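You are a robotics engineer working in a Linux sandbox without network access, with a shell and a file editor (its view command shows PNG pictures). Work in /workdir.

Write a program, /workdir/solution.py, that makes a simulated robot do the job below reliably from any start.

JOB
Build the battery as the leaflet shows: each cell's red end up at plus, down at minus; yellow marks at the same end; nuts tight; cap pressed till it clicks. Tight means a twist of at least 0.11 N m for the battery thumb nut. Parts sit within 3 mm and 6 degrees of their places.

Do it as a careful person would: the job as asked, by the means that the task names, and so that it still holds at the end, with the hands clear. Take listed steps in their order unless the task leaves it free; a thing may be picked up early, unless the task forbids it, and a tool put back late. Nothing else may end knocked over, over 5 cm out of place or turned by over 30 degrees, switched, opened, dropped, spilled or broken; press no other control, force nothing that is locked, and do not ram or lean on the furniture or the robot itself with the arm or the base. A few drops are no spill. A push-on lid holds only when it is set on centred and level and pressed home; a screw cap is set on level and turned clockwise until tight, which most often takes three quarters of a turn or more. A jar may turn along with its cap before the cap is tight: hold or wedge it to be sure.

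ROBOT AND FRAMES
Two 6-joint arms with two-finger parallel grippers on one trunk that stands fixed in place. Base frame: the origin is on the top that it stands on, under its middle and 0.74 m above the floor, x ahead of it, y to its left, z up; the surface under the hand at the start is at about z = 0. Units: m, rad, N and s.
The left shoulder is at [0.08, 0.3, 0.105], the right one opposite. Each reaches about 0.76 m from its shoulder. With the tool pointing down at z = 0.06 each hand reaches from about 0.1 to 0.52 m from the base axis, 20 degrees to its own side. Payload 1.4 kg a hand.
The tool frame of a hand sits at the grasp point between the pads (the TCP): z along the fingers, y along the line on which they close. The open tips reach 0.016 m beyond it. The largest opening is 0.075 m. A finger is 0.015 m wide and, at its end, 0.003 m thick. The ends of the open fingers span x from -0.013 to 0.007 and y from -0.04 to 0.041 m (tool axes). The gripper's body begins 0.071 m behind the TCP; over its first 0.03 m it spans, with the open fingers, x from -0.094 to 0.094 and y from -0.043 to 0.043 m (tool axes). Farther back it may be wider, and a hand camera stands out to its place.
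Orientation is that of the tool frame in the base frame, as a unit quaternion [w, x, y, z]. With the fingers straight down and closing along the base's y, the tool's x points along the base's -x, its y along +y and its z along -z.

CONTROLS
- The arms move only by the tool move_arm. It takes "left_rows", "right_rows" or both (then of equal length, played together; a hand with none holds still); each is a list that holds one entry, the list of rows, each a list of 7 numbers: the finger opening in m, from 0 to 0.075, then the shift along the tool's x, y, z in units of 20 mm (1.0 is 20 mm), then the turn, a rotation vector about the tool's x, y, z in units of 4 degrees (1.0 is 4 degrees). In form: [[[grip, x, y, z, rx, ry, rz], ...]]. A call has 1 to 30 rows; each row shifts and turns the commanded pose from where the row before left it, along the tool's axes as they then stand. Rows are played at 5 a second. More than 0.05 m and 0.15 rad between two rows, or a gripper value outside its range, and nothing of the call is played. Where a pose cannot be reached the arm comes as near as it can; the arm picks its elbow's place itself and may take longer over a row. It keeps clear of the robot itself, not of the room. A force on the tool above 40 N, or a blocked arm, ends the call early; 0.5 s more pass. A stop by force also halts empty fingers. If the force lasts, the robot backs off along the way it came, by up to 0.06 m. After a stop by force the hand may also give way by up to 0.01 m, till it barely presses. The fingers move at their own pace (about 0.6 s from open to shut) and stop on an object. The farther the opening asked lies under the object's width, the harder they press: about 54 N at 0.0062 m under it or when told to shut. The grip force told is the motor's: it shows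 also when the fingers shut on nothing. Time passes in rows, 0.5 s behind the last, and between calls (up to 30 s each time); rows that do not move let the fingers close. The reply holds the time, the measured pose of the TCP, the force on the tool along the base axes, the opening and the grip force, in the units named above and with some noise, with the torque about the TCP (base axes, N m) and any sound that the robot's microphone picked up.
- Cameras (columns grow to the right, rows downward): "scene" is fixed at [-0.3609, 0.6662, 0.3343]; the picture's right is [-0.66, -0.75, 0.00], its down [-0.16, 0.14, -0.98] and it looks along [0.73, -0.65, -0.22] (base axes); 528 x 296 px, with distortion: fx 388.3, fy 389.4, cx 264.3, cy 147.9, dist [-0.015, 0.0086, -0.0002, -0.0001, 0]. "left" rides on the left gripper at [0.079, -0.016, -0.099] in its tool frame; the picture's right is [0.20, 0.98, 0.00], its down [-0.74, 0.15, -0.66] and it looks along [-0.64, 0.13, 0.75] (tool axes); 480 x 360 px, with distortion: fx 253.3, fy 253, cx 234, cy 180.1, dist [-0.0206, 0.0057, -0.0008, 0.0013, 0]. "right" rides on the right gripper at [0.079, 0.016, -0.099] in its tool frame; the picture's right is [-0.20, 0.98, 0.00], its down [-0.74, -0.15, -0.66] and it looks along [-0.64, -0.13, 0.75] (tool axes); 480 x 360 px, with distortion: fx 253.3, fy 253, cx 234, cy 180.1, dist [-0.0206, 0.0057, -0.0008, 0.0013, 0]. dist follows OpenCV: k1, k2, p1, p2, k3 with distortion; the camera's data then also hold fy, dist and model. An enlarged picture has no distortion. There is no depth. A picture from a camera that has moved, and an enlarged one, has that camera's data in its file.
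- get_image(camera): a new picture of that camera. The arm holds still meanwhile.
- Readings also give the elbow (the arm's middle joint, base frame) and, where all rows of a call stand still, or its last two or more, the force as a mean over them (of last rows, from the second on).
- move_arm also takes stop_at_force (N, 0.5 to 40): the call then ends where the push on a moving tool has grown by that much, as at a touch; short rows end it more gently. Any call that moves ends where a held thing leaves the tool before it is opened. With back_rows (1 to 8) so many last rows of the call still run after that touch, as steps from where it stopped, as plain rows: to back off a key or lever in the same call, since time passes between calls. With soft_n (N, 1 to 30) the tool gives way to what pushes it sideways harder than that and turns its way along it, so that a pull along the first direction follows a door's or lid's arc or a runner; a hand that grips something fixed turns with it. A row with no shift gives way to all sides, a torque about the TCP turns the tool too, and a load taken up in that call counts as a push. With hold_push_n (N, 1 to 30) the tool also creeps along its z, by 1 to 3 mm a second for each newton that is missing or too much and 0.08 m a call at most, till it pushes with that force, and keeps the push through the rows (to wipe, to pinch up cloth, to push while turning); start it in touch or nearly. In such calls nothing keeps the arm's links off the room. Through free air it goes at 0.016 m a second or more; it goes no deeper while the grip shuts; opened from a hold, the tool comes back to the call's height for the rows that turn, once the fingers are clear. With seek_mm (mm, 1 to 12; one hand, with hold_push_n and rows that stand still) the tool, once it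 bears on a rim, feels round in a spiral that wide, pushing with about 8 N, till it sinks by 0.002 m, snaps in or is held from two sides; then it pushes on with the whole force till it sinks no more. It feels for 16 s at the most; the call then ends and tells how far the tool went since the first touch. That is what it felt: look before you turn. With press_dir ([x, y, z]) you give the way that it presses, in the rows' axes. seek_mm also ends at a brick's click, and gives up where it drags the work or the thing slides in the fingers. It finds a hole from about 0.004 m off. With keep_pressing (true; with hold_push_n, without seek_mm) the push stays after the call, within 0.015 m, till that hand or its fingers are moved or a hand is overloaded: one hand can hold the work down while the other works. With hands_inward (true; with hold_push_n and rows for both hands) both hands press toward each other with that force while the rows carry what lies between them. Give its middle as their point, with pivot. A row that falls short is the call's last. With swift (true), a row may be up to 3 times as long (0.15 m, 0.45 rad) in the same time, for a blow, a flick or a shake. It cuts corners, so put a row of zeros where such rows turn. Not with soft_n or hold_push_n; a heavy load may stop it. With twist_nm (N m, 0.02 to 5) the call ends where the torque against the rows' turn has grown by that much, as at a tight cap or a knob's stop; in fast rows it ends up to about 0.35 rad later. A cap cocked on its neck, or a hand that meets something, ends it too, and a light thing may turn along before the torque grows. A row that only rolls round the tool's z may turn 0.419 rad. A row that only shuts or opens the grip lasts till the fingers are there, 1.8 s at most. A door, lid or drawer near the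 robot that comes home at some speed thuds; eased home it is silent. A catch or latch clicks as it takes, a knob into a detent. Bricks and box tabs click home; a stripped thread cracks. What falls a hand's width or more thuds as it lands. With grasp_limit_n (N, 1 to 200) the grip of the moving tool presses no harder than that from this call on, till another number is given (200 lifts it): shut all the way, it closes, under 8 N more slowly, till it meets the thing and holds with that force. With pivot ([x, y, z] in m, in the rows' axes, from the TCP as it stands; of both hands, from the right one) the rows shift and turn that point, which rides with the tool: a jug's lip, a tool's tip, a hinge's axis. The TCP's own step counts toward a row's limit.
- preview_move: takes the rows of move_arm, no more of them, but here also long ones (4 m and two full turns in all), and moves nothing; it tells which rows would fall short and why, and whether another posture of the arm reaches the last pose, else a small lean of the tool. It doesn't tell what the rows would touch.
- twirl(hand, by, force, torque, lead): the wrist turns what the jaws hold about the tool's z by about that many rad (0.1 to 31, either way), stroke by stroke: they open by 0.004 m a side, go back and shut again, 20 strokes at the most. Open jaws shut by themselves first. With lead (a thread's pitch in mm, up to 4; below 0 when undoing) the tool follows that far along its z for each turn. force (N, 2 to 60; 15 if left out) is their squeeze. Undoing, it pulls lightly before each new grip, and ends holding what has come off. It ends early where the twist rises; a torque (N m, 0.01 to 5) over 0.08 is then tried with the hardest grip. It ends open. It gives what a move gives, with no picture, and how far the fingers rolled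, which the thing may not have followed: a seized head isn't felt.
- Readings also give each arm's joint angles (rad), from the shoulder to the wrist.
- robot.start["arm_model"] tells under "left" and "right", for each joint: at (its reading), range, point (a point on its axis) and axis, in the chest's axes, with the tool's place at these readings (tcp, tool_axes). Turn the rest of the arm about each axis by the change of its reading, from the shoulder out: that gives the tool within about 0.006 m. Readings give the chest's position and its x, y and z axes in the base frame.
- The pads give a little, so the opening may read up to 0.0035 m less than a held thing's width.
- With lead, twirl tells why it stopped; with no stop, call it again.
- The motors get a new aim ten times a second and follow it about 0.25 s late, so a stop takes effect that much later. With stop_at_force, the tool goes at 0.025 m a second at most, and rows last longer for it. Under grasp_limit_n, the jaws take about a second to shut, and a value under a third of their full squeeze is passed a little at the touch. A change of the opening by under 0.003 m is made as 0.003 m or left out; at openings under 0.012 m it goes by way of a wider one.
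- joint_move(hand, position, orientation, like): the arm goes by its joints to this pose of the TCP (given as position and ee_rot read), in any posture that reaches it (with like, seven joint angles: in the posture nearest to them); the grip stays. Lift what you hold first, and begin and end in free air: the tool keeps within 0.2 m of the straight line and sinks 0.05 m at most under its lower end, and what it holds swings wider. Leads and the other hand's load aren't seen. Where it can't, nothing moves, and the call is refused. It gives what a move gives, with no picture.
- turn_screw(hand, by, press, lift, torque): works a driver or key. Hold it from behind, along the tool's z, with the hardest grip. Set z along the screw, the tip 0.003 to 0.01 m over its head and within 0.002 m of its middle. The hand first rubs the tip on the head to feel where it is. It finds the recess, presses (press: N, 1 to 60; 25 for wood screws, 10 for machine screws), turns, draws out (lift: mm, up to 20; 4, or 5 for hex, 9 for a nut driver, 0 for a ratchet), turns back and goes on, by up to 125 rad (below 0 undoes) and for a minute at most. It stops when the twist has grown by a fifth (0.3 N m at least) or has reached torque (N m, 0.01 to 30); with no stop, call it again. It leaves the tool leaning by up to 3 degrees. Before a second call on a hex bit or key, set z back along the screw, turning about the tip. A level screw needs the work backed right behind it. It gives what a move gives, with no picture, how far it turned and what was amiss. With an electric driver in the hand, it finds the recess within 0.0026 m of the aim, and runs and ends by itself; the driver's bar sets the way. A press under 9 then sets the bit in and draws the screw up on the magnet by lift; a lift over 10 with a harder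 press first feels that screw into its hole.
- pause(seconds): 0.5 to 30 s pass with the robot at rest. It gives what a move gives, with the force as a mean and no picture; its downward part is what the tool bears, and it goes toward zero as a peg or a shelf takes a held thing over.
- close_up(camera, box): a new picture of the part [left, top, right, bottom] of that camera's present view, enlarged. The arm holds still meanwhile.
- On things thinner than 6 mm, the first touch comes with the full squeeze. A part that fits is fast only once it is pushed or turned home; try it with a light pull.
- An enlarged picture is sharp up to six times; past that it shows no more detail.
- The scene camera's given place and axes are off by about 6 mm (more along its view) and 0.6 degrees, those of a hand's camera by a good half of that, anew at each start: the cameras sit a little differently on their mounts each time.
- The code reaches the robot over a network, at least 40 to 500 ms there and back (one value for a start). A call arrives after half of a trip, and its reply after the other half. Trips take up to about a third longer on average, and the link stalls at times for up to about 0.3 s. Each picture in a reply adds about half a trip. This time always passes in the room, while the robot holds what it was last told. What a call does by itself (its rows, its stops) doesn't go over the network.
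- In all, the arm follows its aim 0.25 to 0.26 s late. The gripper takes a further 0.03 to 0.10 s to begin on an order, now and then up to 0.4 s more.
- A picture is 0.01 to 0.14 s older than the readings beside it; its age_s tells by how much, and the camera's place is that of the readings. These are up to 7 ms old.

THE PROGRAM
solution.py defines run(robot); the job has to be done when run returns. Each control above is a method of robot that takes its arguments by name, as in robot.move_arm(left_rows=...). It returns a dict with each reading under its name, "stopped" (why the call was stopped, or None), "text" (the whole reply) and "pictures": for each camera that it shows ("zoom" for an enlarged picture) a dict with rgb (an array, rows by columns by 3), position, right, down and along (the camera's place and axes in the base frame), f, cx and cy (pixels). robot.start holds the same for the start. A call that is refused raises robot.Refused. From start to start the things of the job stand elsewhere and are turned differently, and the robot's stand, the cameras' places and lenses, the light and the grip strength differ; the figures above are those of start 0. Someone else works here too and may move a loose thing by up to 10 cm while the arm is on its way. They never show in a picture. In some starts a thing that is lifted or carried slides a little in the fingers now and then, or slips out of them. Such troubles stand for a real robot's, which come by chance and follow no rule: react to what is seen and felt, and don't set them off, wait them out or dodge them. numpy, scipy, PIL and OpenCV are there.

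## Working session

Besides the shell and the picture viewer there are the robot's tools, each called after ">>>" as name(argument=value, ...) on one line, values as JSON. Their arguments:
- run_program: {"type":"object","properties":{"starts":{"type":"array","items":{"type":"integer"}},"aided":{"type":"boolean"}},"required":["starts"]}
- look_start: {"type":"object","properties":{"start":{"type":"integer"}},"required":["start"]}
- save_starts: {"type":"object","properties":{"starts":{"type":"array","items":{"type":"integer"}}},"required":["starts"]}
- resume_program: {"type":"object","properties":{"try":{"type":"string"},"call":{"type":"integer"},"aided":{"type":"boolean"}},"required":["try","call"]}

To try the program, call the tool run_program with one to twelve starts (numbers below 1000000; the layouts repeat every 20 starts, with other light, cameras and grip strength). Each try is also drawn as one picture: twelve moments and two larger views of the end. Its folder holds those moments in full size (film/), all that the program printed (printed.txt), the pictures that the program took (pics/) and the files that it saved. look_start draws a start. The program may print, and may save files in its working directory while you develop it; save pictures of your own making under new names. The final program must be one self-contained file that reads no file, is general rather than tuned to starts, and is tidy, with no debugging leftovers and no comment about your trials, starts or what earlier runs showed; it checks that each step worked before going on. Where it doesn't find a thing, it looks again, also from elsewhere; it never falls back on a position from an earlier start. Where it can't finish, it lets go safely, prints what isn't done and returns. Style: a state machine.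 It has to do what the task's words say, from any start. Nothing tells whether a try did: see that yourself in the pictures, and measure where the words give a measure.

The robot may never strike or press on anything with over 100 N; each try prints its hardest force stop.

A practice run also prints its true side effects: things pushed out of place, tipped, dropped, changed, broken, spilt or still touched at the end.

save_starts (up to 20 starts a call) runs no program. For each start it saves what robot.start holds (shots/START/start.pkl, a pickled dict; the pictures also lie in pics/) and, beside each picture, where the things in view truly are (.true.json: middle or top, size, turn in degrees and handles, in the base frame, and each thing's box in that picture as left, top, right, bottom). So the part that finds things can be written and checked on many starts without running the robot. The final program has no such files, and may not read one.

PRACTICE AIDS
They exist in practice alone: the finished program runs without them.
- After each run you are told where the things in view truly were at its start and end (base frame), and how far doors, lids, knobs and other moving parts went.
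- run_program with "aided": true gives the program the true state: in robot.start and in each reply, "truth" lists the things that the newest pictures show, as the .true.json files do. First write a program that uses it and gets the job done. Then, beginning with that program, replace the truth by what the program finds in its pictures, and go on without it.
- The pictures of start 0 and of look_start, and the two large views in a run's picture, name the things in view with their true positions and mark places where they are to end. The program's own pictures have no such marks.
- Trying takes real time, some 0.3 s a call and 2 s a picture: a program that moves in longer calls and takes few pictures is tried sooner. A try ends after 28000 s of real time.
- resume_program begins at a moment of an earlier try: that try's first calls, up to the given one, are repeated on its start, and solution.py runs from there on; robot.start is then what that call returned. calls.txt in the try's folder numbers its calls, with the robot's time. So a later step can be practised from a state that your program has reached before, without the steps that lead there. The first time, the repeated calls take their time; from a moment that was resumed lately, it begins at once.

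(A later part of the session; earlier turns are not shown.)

```bash
cd /workdir && wc -l src/* && cat build.sh && cat dev/res.sh && cat dev/hooks.py && ls
```

```text
   109 src/s1_geom.py
   281 src/s2_shapes.py
   327 src/s3_vision.py
   319 src/s4_arm.py
   457 src/s5_room.py
   192 src/s6_plan.py
   104 src/s7_hands.py
   316 src/s8_job.py
  2105 total
#!/bin/bash
# build.sh            -> tidy solution ; build.sh extra.py ... -> with dev hooks and extras
cd /workdir
cat src/s*.py > dev/sol.py
if [ $# -eq 0 ]; then cp dev/sol.py solution.py; else cat dev/sol.py dev/hooks.py "$@" > solution.py; fi
python3 -m py_compile solution.py
#!/bin/bash
# res.sh RUN CALL STATE [extra files] : build a solution that resumes from a checkpoint
cd /workdir; run=$1; call=$2; st=$3; shift 3
python3 -c "
import base64,zlib
print('RESUME=',repr(('$st' if '$st'!='-' else None,$call,base64.b64encode(zlib.compress(open('runs/$run/ck/$call.pkl','rb').read())).decode())))" > tmp/resume.py
./build.sh tmp/resume.py "$@"


# ---- dev only
import pickle, time, os, sys, traceback, functools
np.set_printoptions(precision=4,suppress=True,linewidth=200)
LOGF=open('dev.txt','w'); T0=time.time(); REC=[None]
def say(*a): print(*a,file=LOGF,flush=True)
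def r1(v,s=MM,d=1): return np.round(np.asarray(v)/s,d).tolist()
class Rec:
    def __init__(s,robot,n0=0): s.r=robot; s.log=[('start',{},robot.start)]; s.start=robot.start; s.Refused=robot.Refused; s.truth=None; s.n=n0; s.views=[]; REC[0]=s
    def __getattr__(s,n):
        if n.startswith('__'): raise AttributeError(n)
        def f(**k):
            s.n+=1
            try: r=getattr(s.r,n)(**k)
            except s.Refused as e:
                s.log.append((n,k,{'refused':str(e)})); say('  REFUSED',s.n,e); raise
            s.log.append((n,k,r)); s.truth=r.get('truth',s.truth)
            opts={a:b for a,b in k.items() if not a.endswith('_rows') and a not in('camera','box')}
            extra={a:b for a,b in r.items() if b and not a.startswith(('left','right','chest')) and a not in('t','pictures','truth','text')}
            if extra or (opts and list(opts) not in (['stop_at_force'],['twist_nm'])): say('   #%d'%s.n,n,opts,str(extra)[:330])
            return r
        return f
    def save(s): pickle.dump(s.log,open('log.pkl','wb'))
KINDS={k.name:k for k in globals().copy().values() if isinstance(k,Kind)}
class Pk(pickle.Pickler):
    def persistent_id(s,o):
        if isinstance(o,Kind): return ('kind',o.name)
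        if isinstance(o,Rec): return ('rec',)
        if isinstance(o,View): return ('none',)
        if isinstance(o,type) and globals().get(o.__name__) is o: return ('class',o.__name__)
class Upk(pickle.Unpickler):
    def persistent_load(s,p): return KINDS[p[1]] if p[0]=='kind' else REC[0] if p[0]=='rec' else globals()[p[1]] if p[0]=='class' else None
def dump(o,f):
    with open(f,'wb') as h: Pk(h,protocol=4).dump(o)
def wrap(cls,name,before=None,after=None):
    f=getattr(cls,name)
    @functools.wraps(f)
    def g(*a,**k):
        if before: before(*a,**k)
        r=f(*a,**k)
        if after: after(r,*a,**k)
        return r
    setattr(cls,name,g)
def print(*a,**k):
    import builtins
    if 'file' not in k: say('  !!',*a)
    builtins.print(*a,**k)
def _state(name):
    def before(job):
        rec=REC[0]
        say('%s #%d t%.0f r%.0f'%(name,rec.n,job.link.reading['t'],time.time()-T0),job.step.name if 0<len(job.build)<=len(STEPS) and name in('choose_part',) else '')
        if name not in('survey',):
            os.makedirs('ck',exist_ok=True); rd=job.link.reading; job.link.reading=None; gr=job.eyes.green; job.eyes.green=(gr*100).astype(np.int8); tr=job.__dict__.pop('state',None)
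            dump((job,name),'ck/%d.pkl'%rec.n); job.link.reading=rd; job.eyes.green=gr
            if tr: job.state=tr
    wrap(Job,name,before)
FITS=[]
wrap(Fit,'__init__',after=lambda r,f,*a,**k: FITS.append(f) or (len(FITS)>20 and FITS.pop(0)))
def _refit(r,eyes,view,things,pivot,*sp):
    f=FITS[-1]; say('   #%d refit %s %.2f n%d'%(REC[0].n,things[0].kind.name.split()[-1],r,f.count),r1(f.step[:3]),r1(f.step[3:6],DEG),'wide' if len(FITS)>1 and FITS[-2].things is things else '')
    REC[0].views.append((REC[0].n,things[0].kind.name,view.tool.copy(),view.pose.copy(),view.arm.gap,[(t.kind.name,t.pose.copy(),t in things) for t in eyes.room.things]))
wrap(Eyes,'refit',after=_refit)
wrap(Planner,'plan',after=lambda w,p,t,g,**k: say('   plan',t.kind.name,' '.join('%s%.0f(%.0f,%.0f)'%(x.arm.side[0],180-lean(x.tool)/DEG,*x.place.pose[:2,3]*100) for x in w)))
wrap(Eyes,'search',after=lambda r,e,*a,**k: say('   stock',[(t.kind.name.split()[-1],*r1(t.middle),round(float(getattr(t,"merit",0)),2)) for t in e.room.things],'lacking',[k.name for k in e.lacking()]))
RESUME=None
def run(robot):
    for n in [n for n,f in vars(Job).items() if n in STATES]: _state(n)
    rec=Rec(robot,RESUME[1] if RESUME else 0)
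    try:
        if RESUME:
            import io,base64,zlib
            job,name=Upk(io.BytesIO(zlib.decompress(base64.b64decode(RESUME[2])))).load(); job.link.reading=robot.start; job.eyes.wide_views=[]; job.eyes.green=job.eyes.green.astype(np.float32)/100
            job.run(getattr(job,RESUME[0] or name))
        else: job=Job(rec); job.run()
    except Exception: say(traceback.format_exc()); print('CRASH')
    finally: rec.save(); pickle.dump(rec.views,open('views.pkl','wb')); say('end #%d r%.0f'%(rec.n,time.time()-T0))
STATES='survey calibrate take_stock choose_part take carry insert recover tighten press check finish give_up release start_thread run_down'.split()
def _sink(r,arm,*a,**k): say('   sink left',r1(r),'F',arm.link.reading[arm.side+'_contact_force'][2])
wrap(Arm,'sink',after=_sink)
wrap(Arm,'wiggle',after=lambda r,*a: say('   wiggle'))
def _stroke(r,h,arm,*a,**k):
    if k: say('   stroke',round(r[0],2),'T',arm.link.reading[arm.side+'_torque'][2],(r[1] or '')[:60])
wrap(Hands,'stroke',after=_stroke)
def _hold(f,eyes,arm):
    say('   #%d hold %s %.2f n%d'%(REC[0].n,arm.held.kind.name.split()[-1],f.support,f.count),r1(f.step[:3]),r1(f.step[3:6],DEG),'' if f.things[0] is arm.held else 'slid')
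    view=VIEW[0]; REC[0].views.append((REC[0].n,arm.held.kind.name,view.tool.copy(),view.pose.copy(),arm.gap,[(t.kind.name,t.pose.copy(),t is arm.held) for t in eyes.room.things]))
wrap(Eyes,'measure_hold',after=_hold)
VIEW=[None]
wrap(Eyes,'shoot',after=lambda v,*a,**k: VIEW.__setitem__(0,v))
__pycache__
build.sh
dev
pics
runs
shots
solution.py
src
start0
tmp
```

```bash
cd /workdir && cat src/s8_job*
```

```text
# ---------------------------------------------------------------------------------------------
# The job

class Step:
    """A part and its place on the cradle; heights are those of the part's underside.

    The part comes by way of the side offset to the height where it enters.  The fingers have
    room down to the release height.
    """

    def __init__(self, name, kind, at, seat, entry, release=None, upturned=False, side=0):
        self.name, self.kind, self.side = name, kind, side * MM
        self.seat, self.entry, self.release = seat * MM, entry * MM, (release or seat) * MM
        self.base = frame(np.r_[at, 0] * MM)
        if upturned:
            self.base = self.base @ frame(kind.high[2] * EZ, math.pi * EX)

    def place(self, cradle, height):
        return cradle.pose @ frame(height * EZ) @ self.base


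STEPS = [
    *[Step(f'cell {number + 1}', CELL, at, 4, CRADLE_TOP, 17.5, not is_plus(at), math.copysign(20, at[1]))
      for number, at in enumerate(POCKETS)],
    Step('top holder', HOLDER, (0, 0), 67, ROD_TOP, side=45),
    *[Step(f'link bar {number + 1}', BAR, (-12.5, y), 77, 81, 78.5) for number, y in enumerate((12.5, -12.5))],
    Step('terminal block', BLOCK, (22, 0), 77, 81),
    Step('cover', COVER, (0, 0), 81, 99, side=45),
    *[Step(f'thumb nut {number + 1}', NUT, (x, 0), 91, ROD_TOP) for number, x in enumerate((ROD_X, -ROD_X))],
    Step('dust cap', CAP, (22, 0), 91, 99)]
NUT_STEPS = [step for step in STEPS if step.kind is NUT]
THREAD_START, THREAD_PITCH = 94.4 * MM, 0.7 * MM
RUN_DOWN, MOST_TURN = 25.0, 60.0
NUT_OPENING = 0.029
DITHER = np.array([(0, 0, 0), (0, 0, 0), (1, 0, 0), (-1, 0, 0), (0, 1, 0), (0, -1, 0)]) * MM
PATIENCE = 14


class Job:
    """The state machine: each state does its work and gives the next one."""

    def __init__(self, robot):
        self.link = Link(robot)
        self.arms = self.link.arms
        self.room = Room(self.arms)
        self.eyes = Eyes(self.link, self.room)
        self.planner = Planner(self.room, self.eyes)
        self.hands = Hands(self.room, self.eyes)
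        self.build = []
        self.part = self.stance = None
        self.turned, self.tight = {}, set()
        self.calibrated = self.cradle_lost = False
        self.setbacks = self.misses = 0

    @property
    def cradle(self):
        return self.build[0]

    @property
    def step(self):
        return STEPS[len(self.build) - 1]

    @property
    def holder(self):
        return next((arm for arm in self.arms if arm.held), None)

    def run(self, state=None):
        state = state or self.survey
        while state:
            try:
                state = state()
            except Setback as setback:
                print(f'Setback: {setback}.')
                self.setbacks += 1
                state = self.recover if self.setbacks < PATIENCE else self.give_up

    def survey(self):
        """Looks round from high up, maps the fixtures and finds the cradle."""
        for arm in self.arms:
            for swing in (arm.home[0], 35 * DEG, 75 * DEG):
                arm.follow([arm.joints, np.r_[swing, RAISED]])
                self.eyes.shoot(arm)
            arm.follow([arm.joints, arm.home])
        self.room.things = []
        self.eyes.map_fixtures()
        likely = sorted((guess for view in self.eyes.wide_views for guess in guesses(view, CRADLE, on_level)),
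                        key=lambda guess: -guess[0])
        for view in self.eyes.sweep([pose[:3, 3] for _, pose in likely[:2]] or [0.3 * EX]):
            self.build = detect(view, CRADLE, self.room.besides(), on_level, self.room.doubt)[:1]
            if self.build:
                self.room.things.append(self.cradle)
                return self.calibrate
        raise Setback('the cradle was not found')

    def calibrate(self):
        self.eyes.calibration.forget_place(self.cradle.pose)
        for arms, count, doubt in ((self.arms, 3, 0.015), (self.arms[::-1], 6, 0.005)):
            for arm in arms:
                self.eyes.calibrate(arm, self.cradle, count)
            self.eyes.map_fixtures()
            self.room.doubt = doubt
        self.eyes.refit_trays()
        self.calibrated = True
        return self.take_stock

    def take_stock(self):
        self.eyes.search([tray.middle for tray in self.room.of_kind(KIT_TRAY, CELL_TRAY)], PARTS)
        return self.choose_part

    def choose_part(self):
        """Picks what is to be done next, and the loose part for it."""
        if any(angle < RUN_DOWN - 0.2 and step not in self.tight for step, angle in self.turned.items()):
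            return self.run_down
        if len(self.turned) == len(NUT_STEPS) > len(self.tight):
            return self.tighten
        if len(self.build) > len(STEPS):
            return self.finish
        kind = self.step.kind
        if kind in self.eyes.lacking():
            self.eyes.search([(self.part or self.cradle).middle], [kind])
        loose = [thing for thing in self.room.of_kind(kind) if thing not in self.build]
        if not loose:
            self.eyes.mirages.clear()
            raise Setback(f'no {kind.name} was found')
        up = self.step.base[:3, 2]
        self.part = min(loose, key=lambda thing: length(thing.middle - self.cradle.middle) - thing.pose[:3, 2] @ up)
        return self.take

    def take(self):
        self.hands.take(self.part, self.planner.plan(self.part, self.goal(self.step))[0])
        return self.carry

    def carry(self):
        """Brings the held part to the cradle, or sets it down where it can be taken anew."""
        way = self.planner.plan(self.part, self.goal(self.step), regrasp=self.misses % 4 == 3)
        self.stance = way[0]
        if len(way) > 1:
            self.hands.set_down(self.stance)
            self.misses += self.misses % 4 == 3
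            return self.take
        near = shifted(self.stance.tool, self.stance.place.offsets[-1])
        self.hands.go(self.stance.arm, near)
        return self.insert

    def insert(self):
        """Lines the part up with its place and feels it in."""
        arm, step = self.holder, self.step
        if step.kind is NUT:
            self.hands.stroke(arm, self.part.middle, -LONGEST_STROKE, self.build)
        self.hands.check_hold(arm)
        self.sight_build(arm)
        arm.settle(self.tool_at(step.entry + 9 * MM), 1.5 * MM)
        arm.steer_down(self.tool_at(step.entry + 4 * MM))
        self.hands.check_hold(arm)
        if step.kind not in (HOLDER, COVER):
            self.sight_build(arm)
        arm.steer_down(self.tool_at(step.entry + 0.5 * MM) @ frame(DITHER[self.misses % len(DITHER)]), 1.2 * MM)
        if step.kind is NUT:
            return self.start_thread
        depth, beyond = (step.release, 0) if step.kind is CELL else (step.seat, 3 * MM)
        arm.sink(self.height() - depth, 4.5, beyond, (2.5 * MM, 3.5 * MM))
        if self.height() > depth + 2 * MM:
            self.miss()
        return self.press if step.kind is CAP else self.release

    def start_thread(self):
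        """Turns the nut on to its rod under a light push, and tries it with a light pull."""
        arm, step = self.holder, self.step
        arm.sink(self.height() - THREAD_START, 3, 2 * MM)
        self.turned[step] = self.hands.stroke(arm, self.part.middle, LONGEST_STROKE, self.build, twist_nm=TIGHT_TWIST)[0]
        heights = []
        for rise in (0, 7 * MM):
            arm.rise(rise)
            self.sight_build(arm)
            heights.append(self.height())
        if heights[1] - heights[0] > 2 * MM:
            del self.turned[step]
            self.miss()
        arm.glide(shifted(arm.pose, -5 * MM * EZ), 2 * MM)
        return self.release

    def press(self):
        """Pushes the cap down till it clicks."""
        arm, clicks = self.holder, self.link.clicks
        for _ in range(8):
            arm.sink(6 * MM, 4)
            if self.link.clicks > clicks:
                return self.release
        self.miss()

    def release(self):
        arm, step = self.holder, self.step
        self.hands.let_go(arm, self.stance.opening, 0.02)
        self.part.pose = step.place(self.cradle, self.seat(step))
        self.build.append(self.part)
        return self.check

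    def check(self):
        """Looks whether the part that was let go sits in its place."""
        arm, part, step = self.stance.arm, self.part, STEPS[len(self.build) - 2]
        self.sight_build(arm)
        place = part.pose
        view = self.eyes.shoot(arm, around(part.middle, part.kind.radius + 0.005))
        self.eyes.refit(view, [part], frame(part.middle), spread(0.5, 1.5), spread(4, 8))
        part.pose = part.kind.alike(part.pose, place)
        if length(apply(part.pose, part.kind.hull) - apply(place, part.kind.hull)).max() > 2.5 * MM:
            self.build.remove(part)
            self.turned.pop(step, None)
            raise Setback(f'the {step.name} does not sit in its place')
        part.pose = place
        self.setbacks = self.misses = 0
        for arm in self.arms:
            arm.barred.clear()
        return self.choose_part

    def run_down(self):
        """Turns a nut till it is just short of the cover, which a single nut would tilt."""
        self.turn_nut(STEPS[len(self.build) - 2], RUN_DOWN)
        return self.choose_part

    def tighten(self):
        self.turn_nut(next(step for step in NUT_STEPS[::-1] if step not in self.tight), MOST_TURN)
        return self.choose_part

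    def finish(self):
        for arm in self.arms:
            self.room.park(arm)
        print('The battery is built.')

    def recover(self):
        """Gets the hands clear, and goes on from what is held and what is known."""
        if self.holder and self.step in self.turned:
            return self.release
        for arm in self.arms:
            self.hands.clear(arm)
        if not self.calibrated:
            return self.survey
        if self.cradle_lost:
            self.eyes.find_build(self.build)
            self.cradle_lost = False
        return self.carry if self.holder else self.choose_part

    def give_up(self):
        """Sets down what is held, parks the arms and tells what is left."""
        for arm in self.arms:
            try:
                if arm.held and self.step in self.turned:
                    self.hands.let_go(arm, NUT_OPENING)
                self.hands.clear(arm)
                if arm.held:
                    self.hands.set_down(self.planner.put_aside(arm))
                self.room.park(arm)
            except Setback as setback:
                print(f'Setback: {setback}.')
        left = [step.name for step in STEPS[max(len(self.build) - 1, 0):]]
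        left += [f'tightening {step.name}' for step in NUT_STEPS if step not in self.tight]
        print('Not done:', ', '.join(left))

    def goal(self, step):
        sideways = step.side * self.cradle.pose[:3, 1]
        if step.kind is not CELL:
            foot = min((arm.foot - self.cradle.middle for arm in self.arms), key=length)
            sideways *= np.sign(sideways @ foot)
        rise = (step.entry - step.release) * EZ
        return Place(step.place(self.cradle, step.release), 0, (rise + 3 * MM * EZ, rise + 10 * MM * EZ + sideways),
                     8 * DEG, (2.5 * MM,))

    def seat(self, step):
        """The height at which a part that is let go comes to rest."""
        if step in self.turned:
            return max(step.seat, THREAD_START - THREAD_PITCH * self.turned[step] / (2 * math.pi))
        return step.seat

    def tool_at(self, height):
        """The tool pose that holds the part over its place."""
        place = self.part.kind.alike(self.step.place(self.cradle, height), self.part.pose)
        return place @ inverse(self.holder.hold)

    def height(self):
        return self.holder.pose[2, 3] - self.tool_at(0)[2, 3]

    def sight_build(self, arm):
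        if not self.eyes.track_build(self.eyes.shoot(arm, apply(self.cradle.pose, CRADLE.corners)), self.build):
            self.cradle_lost = True
            raise Setback('the cradle is no longer where it was')

    def miss(self):
        self.misses += 1
        raise Setback(f'the {self.step.name} did not go in')

    def turn_nut(self, step, total):
        """Turns a nut that is on its rod, stroke by stroke, up to a total angle or till it is tight."""
        nut = self.build[STEPS.index(step) + 1]
        stance = self.planner.stance_to_turn(nut)
        arm, hold = stance.arm, inverse(stance.tool) @ nut.pose
        arm.set_grip(NUT_OPENING)
        self.hands.go(arm, backed_off(stance.tool, 0.02))
        while self.turned[step] < total - 0.2 and step not in self.tight:
            self.hands.stroke(arm, nut.middle, -LONGEST_STROKE, self.build)
            self.sight_build(arm)
            nut.pose = step.place(self.cradle, self.seat(step))
            arm.settle(NUT.alike(nut.pose, arm.pose @ hold) @ inverse(hold), 0.8 * MM)
            self.hands.grip(arm, nut, stance.width, NUT_OPENING)
            angle, stopped = self.hands.stroke(arm, apply(arm.pose, hold[:3, 3]), min(LONGEST_STROKE, total - self.turned[step]),
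                                               self.build, 0.14 if total == RUN_DOWN else 0.06, twist_nm=TIGHT_TWIST)
            self.turned[step] += angle
            if stopped:
                self.tight.add(step)
            arm.set_grip(NUT_OPENING)
        self.hands.let_go(arm, NUT_OPENING, 0.02)
        if self.turned[step] > MOST_TURN - 0.2:
            raise Setback(f'the {step.name} does not come tight')


def run(robot):
    Job(robot).run()
```

```bash
cd /workdir && cat src/s4_arm* src/s7_hands*
```

```text
# ---------------------------------------------------------------------------------------------
# The arms: kinematics, calibration and plain moves

JOINTS = [0, 1, 3, 4, 5, 6]
LINK_MASSES = np.array([1.47, 0.98, 0.47, 0.4, 0.7])
RAISED = np.array([-0.5, 1.8, 1.5, math.pi / 2, 0])
ROW_UNITS = np.r_[[0.02] * 3, [4 * DEG] * 3]
STIFFNESS = 1100

# What the calibration estimates for each arm, and how far each value is expected from zero.
OFFSETS, FLEX, PLAY, BASE, MOUNT = slice(0, 6), slice(6, 12), slice(12, 18), slice(18, 24), slice(24, 30)
ERROR_SPREAD = np.r_[np.array([2, 1, 1, 3.5, 2, 2]) * DEG, np.array([0.001, 0.15, 0.3, 0.4, 0.7, 0.001]) * DEG,
                     np.array([0.12, 0.03, 0.05, 0.05, 0.05, 0.05]) * DEG, spread((10, 8, 6), 1), spread(4, 0.4)]
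PLAY_WIDTH = 0.15 * DEG


class Arm:
    """One arm.  Its poses are true ones: the readings with the calibrated errors taken out."""

    def __init__(self, link, side):
        self.link, self.side = link, side
        start = link.reading
        model, chest = start['arm_model'][side], np.array(start['chest position'])
        self.rest = np.array(model['at'])[JOINTS]
        self.limits = np.array(model['range'])[JOINTS]
        self.points = np.array(model['point'])[JOINTS] + chest
        self.axes = unit(np.array(model['axis'])[JOINTS])
        self.tool = frame_of_axes(*model['tool_axes'], np.array(model['tcp']) + chest)
        tool, self.upright_points, axes = (a[0] for a in self.chain([0, 0, 0, 0, math.pi / 2, 0]))
        self.signs = np.sign([axes[0, 2], axes[4, 0], axes[5, 2]])
        self.wrist = np.r_[self.upright_points[5, :2], self.upright_points[4, 2]] - tool[:3, 3]
        self.wrist_length = self.upright_points[4, 2] - self.upright_points[3, 2]
        self.foot = self.points[0] * (1, 1, 0)
        picture = start['pictures'][side]
        self.lens = picture['f'], np.array([picture['cx'], picture['cy']]), np.array(picture['rgb'].shape[1::-1])
        self.mount = inverse(self.read_pose) @ camera_pose(picture)
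        self.errors = np.zeros(len(ERROR_SPREAD))
        self.tint = np.zeros(3, np.float32)
        self.grip = FULL_GAP
        self.trailing = self.joints
        self.home = np.r_[self.joints[0], RAISED]
        self.held = self.hold = self.first_hold = self.width = None
        self.barred = []

    @property
    def read_pose(self):
        w, x, y, z = self.link.reading[self.side + '_ee_rot']
        return frame(self.link.reading[self.side + '_position'], Rotation.from_quat([x, y, z, w]).as_rotvec())

    @property
    def joints(self):
        return np.array(self.link.reading[self.side + '_joint angles'])[JOINTS]

    @property
    def gap(self):
        return self.link.reading[self.side + '_finger_gap']

    @property
    def slack(self):
        """Where each joint stands in its play, from -1 to 1."""
        return (self.joints - self.trailing) / PLAY_WIDTH

    @property
    def pose(self):
        return self.error(self.joints, self.slack) @ self.read_pose

    @property
    def camera(self):
        """The camera's pose in the tool frame."""
        return nudged(self.mount, self.errors[MOUNT])

    def note_reading(self):
        self.trailing = np.clip(self.trailing, self.joints - PLAY_WIDTH, self.joints + PLAY_WIDTH)
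        if self.held:
            self.held.pose = self.pose @ self.hold

    def chain(self, joints):
        """Tool poses, joint points and joint axes for rows of joint angles."""
        joints = np.atleast_2d(joints)
        turns = frame(turn=(joints - self.rest)[..., None] * self.axes)
        turns[..., :3, 3] = self.points - (turns[..., :3, :3] @ self.points[..., None])[..., 0]
        pose = np.tile(np.eye(4), (len(joints), 1, 1))
        points, axes = [], []
        for k in range(6):
            points.append(apply(pose, self.points[k]))
            axes.append(pose[:, :3, :3] @ self.axes[k])
            pose = pose @ turns[:, k]
        return pose @ self.tool, np.stack(points, 1), np.stack(axes, 1)

    def nominal_joints(self, poses):
        """Joint angles for read poses, and the angle left to the nearest limit (below 0: no reach)."""
        upright = self.upright_points
        wrist = apply(poses, self.wrist) - self.foot
        swing = np.arctan2(wrist[:, 1], wrist[:, 0])
        turn = (spin(-swing) @ poses)[:, :3, :3]
        pitch = np.arctan2(turn[:, 0, 2], turn[:, 2, 2]) % (2 * math.pi)
        side = -np.arcsin(np.clip(turn[:, 1, 2], -1, 1))
        roll = np.arctan2(turn[:, 1, 0], turn[:, 1, 1])
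        out = length(wrist[:, :2]) - self.wrist_length * np.sin(pitch) - (upright[1, 0] - upright[0, 0])
        up = wrist[:, 2] - self.wrist_length * np.cos(pitch) - upright[1, 2]
        upper, fore = length(upright[2] - upright[1]), upright[3] - upright[2]
        cosine = (out ** 2 + up ** 2 - upper ** 2 - fore @ fore) / (2 * upper * length(fore))
        bend = np.arccos(np.clip(cosine, -1, 1))
        shoulder = np.arctan2(out, up) - np.arctan2(length(fore) * np.sin(bend), upper + length(fore) * cosine)
        elbow = bend - math.atan2(fore[0], fore[2])
        joints = np.c_[self.signs[0] * swing, shoulder, elbow, pitch - shoulder - elbow,
                       math.pi / 2 + self.signs[1] * side, self.signs[2] * roll]
        room = np.minimum(joints - self.limits[:, 0], self.limits[:, 1] - joints).min(1)
        return joints, np.minimum(room, bend - 0.3)

    def error(self, joints, slack=0.0, errors=None):
        """What carries the read tool pose to the true one: joint offsets, sag, play and the stand's lean."""
        errors = self.errors if errors is None else errors
        tool, points, axes = self.chain(joints)
        centres = np.stack([points[:, 1:3].mean(1), points[:, 2:4].mean(1), points[:, 3:5].mean(1),
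                            points[:, 5], apply(tool, (-0.044, 0, -0.09))], 1)
        weights = -9.8 * LINK_MASSES * (np.arange(1, 6) >= np.arange(6)[:, None])
        levers = np.cross(centres[:, None] - points[:, :, None], EZ)
        load = np.einsum('njlk,njk,jl->nj', levers, axes, weights)
        true = self.chain(joints + errors[OFFSETS] + errors[FLEX] * load + errors[PLAY] * slack)[0]
        result = nudged(frame(self.foot), errors[BASE]) @ frame(-self.foot) @ true @ inverse(tool)
        return result if np.ndim(joints) == 2 else result[0]

    def solve(self, poses):
        """Joint angles, room to the limits and the poses to command, for true poses."""
        poses = commands = np.reshape(poses, (-1, 4, 4))
        for _ in range(2):
            commands = inverse(self.error(self.nominal_joints(commands)[0])) @ poses
        return *self.nominal_joints(commands), commands

    def spheres(self, joints):
        """True tool poses, and spheres along the upper arm, forearm and wrist."""
        tool, points, _ = self.chain(joints)
        error = self.error(np.atleast_2d(joints))
        centres = [points[:, a] + t * (points[:, a + 1] - points[:, a])
                   for a, stations in ((1, (0, 0.25, 0.5, 0.75, 1)), (2, (0.25, 0.5, 0.75, 1)), (3, (1,)))
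                   for t in stations]
        centres = np.stack(centres + [points[:, 5], apply(tool, self.wrist)], 1)
        return error @ tool, centres, np.array([0.05] * 5 + [0.045] * 4 + [0.05, 0.04, 0.04])

    def rows(self, start, end, step, turn):
        """Rows that shift and turn the commanded pose as from one pose straight to another."""
        way = change(start, end)
        count = max(1, math.ceil(length(way[:3]) / step), math.ceil(length(way[3:]) / turn))
        shifts = way[:3] @ frame(turn=np.outer(np.arange(count) / count, way[3:]))[:, :3, :3]
        return [[self.grip, *(np.r_[shift, way[3:]] / count / ROW_UNITS).tolist()] for shift in shifts]

    def still(self, count=1):
        return [[self.grip] + [0.0] * 6] * count

    def rows_through(self, poses):
        return [row for start, end in zip(poses, poses[1:]) for row in self.rows(start, end, 0.04, 0.149)]

    def play(self, rows, **options):
        """Plays rows; gives the reason if they were stopped.  Poses that the robot shuns are barred."""
        goal = self.pose
        for row in rows:
            goal = nudged(goal, row[1:] * ROW_UNITS)
        for first in range(0, len(rows), 30):
            batch = {self.side + '_rows': [rows[first:first + 30]]}
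            reply = self.link.call('move_arm', **batch, **options)
            if reply['stopped']:
                return reply['stopped']
            if 'out of reach' in reply['text'] and np.any(np.abs(change(self.pose, goal)) > spread(12, 8)):
                self.barred += [self.pose, goal]
                return 'kept from its goal'
        return None

    def move(self, rows):
        stopped = self.play(rows)
        if stopped:
            raise Setback(f'the {self.side} arm was {stopped}')

    def follow(self, path):
        """Moves along straight lines in joint space."""
        rows, last = [], self.read_pose
        for start, end in zip(path, path[1:]):
            count = 1 + int(np.abs(end - start).max() / 0.02)
            poses = self.chain(np.linspace(start, end, count + 1)[1:])[0]
            for pose, after in zip(poses, [*poses[1:], None]):
                if after is None or np.any(length(change(last, after).reshape(2, 3)) > (0.04, 0.145)):
                    rows += self.rows(last, pose, 0.045, 0.148)
                    last = pose
            rows += self.still()
        self.move(rows)

    def glide(self, pose, step=0.01):
        """Moves the command in a straight line by what the tool lacks of a pose."""
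        if self.solve(pose)[1][0] < 0:
            raise Setback(f'the {self.side} arm cannot reach far enough')
        self.move(self.rows(self.pose, pose, step, 0.08))

    def settle(self, pose, tolerance=1 * MM, tries=3):
        """Brings the tool to a pose in free air, as closely as friction allows."""
        for _ in range(tries):
            self.glide(pose)
            if length(self.pose[:3, 3] - pose[:3, 3]) < tolerance:
                return

    def steer_down(self, pose, stride=2 * MM):
        """Sinks to a pose in free air by short steps; joints that keep moving take corrections best."""
        for _ in range(3 + int((self.pose[2, 3] - pose[2, 3]) / stride)):
            height = self.pose[2, 3] - pose[2, 3]
            if height < 0.7 * MM:
                return
            self.glide(shifted(pose, max(height - stride, 0) * EZ))

    def wiggle(self, radius):
        """Circles the command twice round where it is, so that a part that bears on a rim finds its hole."""
        angles = np.linspace(0, 4 * math.pi, 25)
        offsets = radius * np.sqrt(np.abs(np.sin(angles / 4)))[:, None] * spin(angles)[:, :3, 0]
        self.move(self.rows_through(shifted(self.pose, offsets)))

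    def sink(self, depth, force, beyond=0.0, wiggles=()):
        """Sinks by a depth and a little beyond, or till it presses with a force; gives the depth left.

        Where it is held up early, it tries wiggles of the given radii.
        """
        goal, spare, wiggles = self.pose[2, 3] - depth, force / STIFFNESS, list(wiggles)
        while depth + beyond > 0.5 * MM:
            if spare > 0.8 * MM:
                stride = min(depth + beyond + 0.3 * MM, spare, 0.008)
                self.glide(shifted(self.pose, -stride * EZ), 2.5 * MM)
                spare -= stride
            elif wiggles and depth > 1 * MM:
                self.wiggle(wiggles.pop(0))
            else:
                break
            spare += depth - (self.pose[2, 3] - goal)
            depth = self.pose[2, 3] - goal
        return depth

    def rise(self, height):
        """Goes straight up by a height, or as far as the arm can."""
        heights = np.linspace(0, height, 12)
        room = self.solve(shifted(self.pose, np.outer(heights, EZ)))[1]
        reached = heights[np.argmin(np.r_[room[1:] > min(room[0], 0) - 2 * DEG, False])]
        self.play(self.rows(self.pose, shifted(self.pose, reached * EZ), 6 * MM, 1))

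    def ease(self):
        """Takes back a downward push."""
        for _ in range(4):
            push = self.link.reading[self.side + '_contact_force'][2]
            if push < 3:
                return
            self.move(self.rows(self.pose, shifted(self.pose, (push - 1.5) / STIFFNESS * EZ), 0.01, 1) + self.still(2))

    def set_grip(self, gap, **options):
        self.grip = float(np.clip(gap, 0, FULL_GAP))
        self.play(self.still(2), **options)


class Link:
    """The robot, with its latest readings."""

    def __init__(self, robot):
        self.robot, self.reading = robot, robot.start
        self.clicks = 0
        self.arms = [Arm(self, 'left'), Arm(self, 'right')]

    def call(self, control, **arguments):
        try:
            reply = getattr(self.robot, control)(**arguments)
        except self.robot.Refused as refusal:
            raise Setback(f'{control} was refused: {refusal}')
        self.clicks += 'click' in reply['text']
        if 'left_position' in reply:
            self.reading = reply
            for arm in self.arms:
                arm.note_reading()
        return reply


class Calibration:
    """Kalman filter over both arms' errors and the cradle's place, fed by sightings of the cradle."""

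    def __init__(self, arms):
        self.arms = arms
        self.state = np.zeros(2 * len(ERROR_SPREAD) + 3)
        self.covariance = np.diag(np.r_[ERROR_SPREAD, ERROR_SPREAD, 1, 1, 1] ** 2)

    @staticmethod
    def cradle_pose(state):
        return frame((state[-3], state[-2], 0), (0, 0, state[-1]))

    def forget_place(self, pose):
        """The cradle may have moved; the pose is where it seems to be now."""
        self.state[-3:] = *pose[:2, 3], heading(pose)
        self.covariance[-3:] = self.covariance[:, -3:] = 0
        self.covariance[-3:, -3:] = np.diag([0.1, 0.1, 0.3]) ** 2

    def update(self, view, fit):
        """Takes in one fit of the cradle, unless it disagrees with what is known."""
        arm = view.arm
        own = self.arms.index(arm) * len(ERROR_SPREAD) + np.arange(len(ERROR_SPREAD))

        def predict(state):
            errors = state[own]
            camera = arm.error(view.joints, view.slack, errors) @ view.read_pose @ nudged(arm.mount, errors[MOUNT])
            return change(fit.pivot, view.pose @ inverse(camera) @ self.cradle_pose(state) @ inverse(fit.pose) @ fit.pivot)

        state, slopes = self.state, np.zeros((6, len(self.state)))
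        for _ in range(3):
            miss = predict(state)
            for index in (*own, -3, -2, -1):
                slopes[:, index] = (predict(state + 1e-5 * (np.arange(len(state)) == index % len(state))) - miss) / 1e-5
            jitter = slopes[:, own[MOUNT]] * spread(0.3, 0.1)
            scatter = slopes @ self.covariance @ slopes.T + 2 * fit.covariance + jitter @ jitter.T
            gain = self.covariance @ slopes.T @ np.linalg.inv(scatter)
            surprise = slopes @ (state - self.state) - miss
            state = self.state + gain @ surprise
        if surprise @ np.linalg.solve(scatter, surprise) > 40:
            return False
        self.state, self.covariance = state, self.covariance - gain @ scatter @ gain.T
        for arm, errors in zip(self.arms, state[:-3].reshape(2, -1)):
            arm.errors = errors
        return True


# ---------------------------------------------------------------------------------------------
# Taking things, setting them down and turning them

TIGHT_TWIST = 0.18
LONGEST_STROKE = 4.2


class Hands:
    def __init__(self, room, eyes):
        self.room, self.eyes = room, eyes

    def go(self, arm, tool):
        (joints,), (room,), _ = arm.solve(tool)
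        if room < 0:
            raise Setback(f'the {arm.side} arm cannot reach far enough')
        self.room.give_way_to(arm)
        self.room.travel(arm, joints)

    def grip(self, arm, thing, width, opening):
        arm.set_grip(0)
        if not width - 4.5 * MM < arm.gap < width + 2 * MM:
            self.let_go(arm, opening)
            raise Setback(f'the fingers missed the {thing.kind.name}')

    def take(self, thing, stance):
        """Looks at a thing from just above, grips it, lifts it and measures how it is held."""
        arm, planned = stance.arm, thing.pose
        arm.set_grip(stance.opening)
        self.go(arm, backed_off(stance.tool))
        self.eyes.track(arm, thing)
        tool = thing.kind.alike(thing.pose, planned) @ inverse(planned) @ stance.tool
        if np.any(np.abs(change(stance.tool, tool)) > spread(8, 8)):
            raise Setback(f'the {thing.kind.name} lies otherwise than was thought')
        arm.settle(backed_off(tool, 0.014), 2 * MM, 2)
        arm.glide(backed_off(tool, 0.005))
        arm.settle(tool, 0.8 * MM, 2)
        self.grip(arm, thing, stance.width, stance.opening)
        arm.held, arm.width = thing, stance.width
        arm.hold = arm.first_hold = inverse(arm.pose) @ thing.pose
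        arm.glide(shifted(arm.pose, (LIFT + 2 * MM) * EZ), 0.007)
        self.check_hold(arm)

    def feel_hold(self, arm):
        """Makes sure that a thing is still held; if it has slipped out, it is to be searched for."""
        thing = arm.held
        arm.play(arm.still(3))
        if arm.gap < 3 * MM:
            arm.held = None
            self.room.things.remove(thing)
            raise Setback(f'the {thing.kind.name} has slipped out of the fingers')

    def check_hold(self, arm):
        self.feel_hold(arm)
        self.eyes.measure_hold(arm)

    def let_go(self, arm, opening, distance=BACK_OFF):
        """Opens in two stages, so that a round thing comes to rest between the fingers, and backs off."""
        arm.ease()
        if arm.held and opening > arm.gap + 8 * MM:
            arm.set_grip(arm.gap + 4 * MM)
            arm.play(arm.still(3))
        arm.held = None
        arm.set_grip(opening)
        arm.play(arm.still(3))
        arm.settle(backed_off(arm.pose, distance), 5 * MM, 2)

    def clear(self, arm):
        """Lifts a hand straight out of the work, with what it carries but nothing else."""
        if arm.grip == 0 and not arm.held:
            arm.set_grip(arm.gap + 0.008)
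        if arm.held:
            self.feel_hold(arm)
        lowest = self.room.arm_clearance(arm, arm.joints)[1][0]
        if lowest < CLUTTER_TOP:
            arm.rise(CLUTTER_TOP + 0.01 - lowest)

    def set_down(self, stance):
        arm, thing = stance.arm, stance.arm.held
        self.go(arm, shifted(stance.tool, LIFT * EZ))
        self.check_hold(arm)
        place = thing.kind.alike(stance.place.pose, thing.pose)
        tool = place @ inverse(arm.hold)
        arm.settle(shifted(tool, 0.012 * EZ), 2 * MM, 2)
        arm.glide(shifted(tool, 0.005 * EZ))
        arm.sink(arm.pose[2, 3] - tool[2, 3], 4.5, beyond=4 * MM)
        place[:2, 3] += arm.pose[:2, 3] - tool[:2, 3]
        self.let_go(arm, stance.opening)
        thing.pose = place

    def stroke(self, arm, axis, angle, skip, pace=0.14, **options):
        """Turns the hand clockwise round an upright axis, as far as it can go up to an angle.

        Gives the angle turned and the reason if the robot stopped it.
        """
        start = arm.pose
        angles = np.linspace(0, angle, 2 + int(abs(angle) / pace))
        joints, room, commands = arm.solve(frame(axis) @ spin(-angles) @ frame(-axis) @ start)
        free = (room > JOINT_MARGIN) & (self.room.arm_clearance(arm, joints, skip)[0] > 0.004).all(1)
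        count = 1 + np.argmin(np.r_[free[1:], False])
        stopped = arm.play(arm.rows_through(commands[:count]), **options)
        half = angles[count - 1] / 2
        return half - heading(spin(half) @ arm.pose @ inverse(start)), stopped
```

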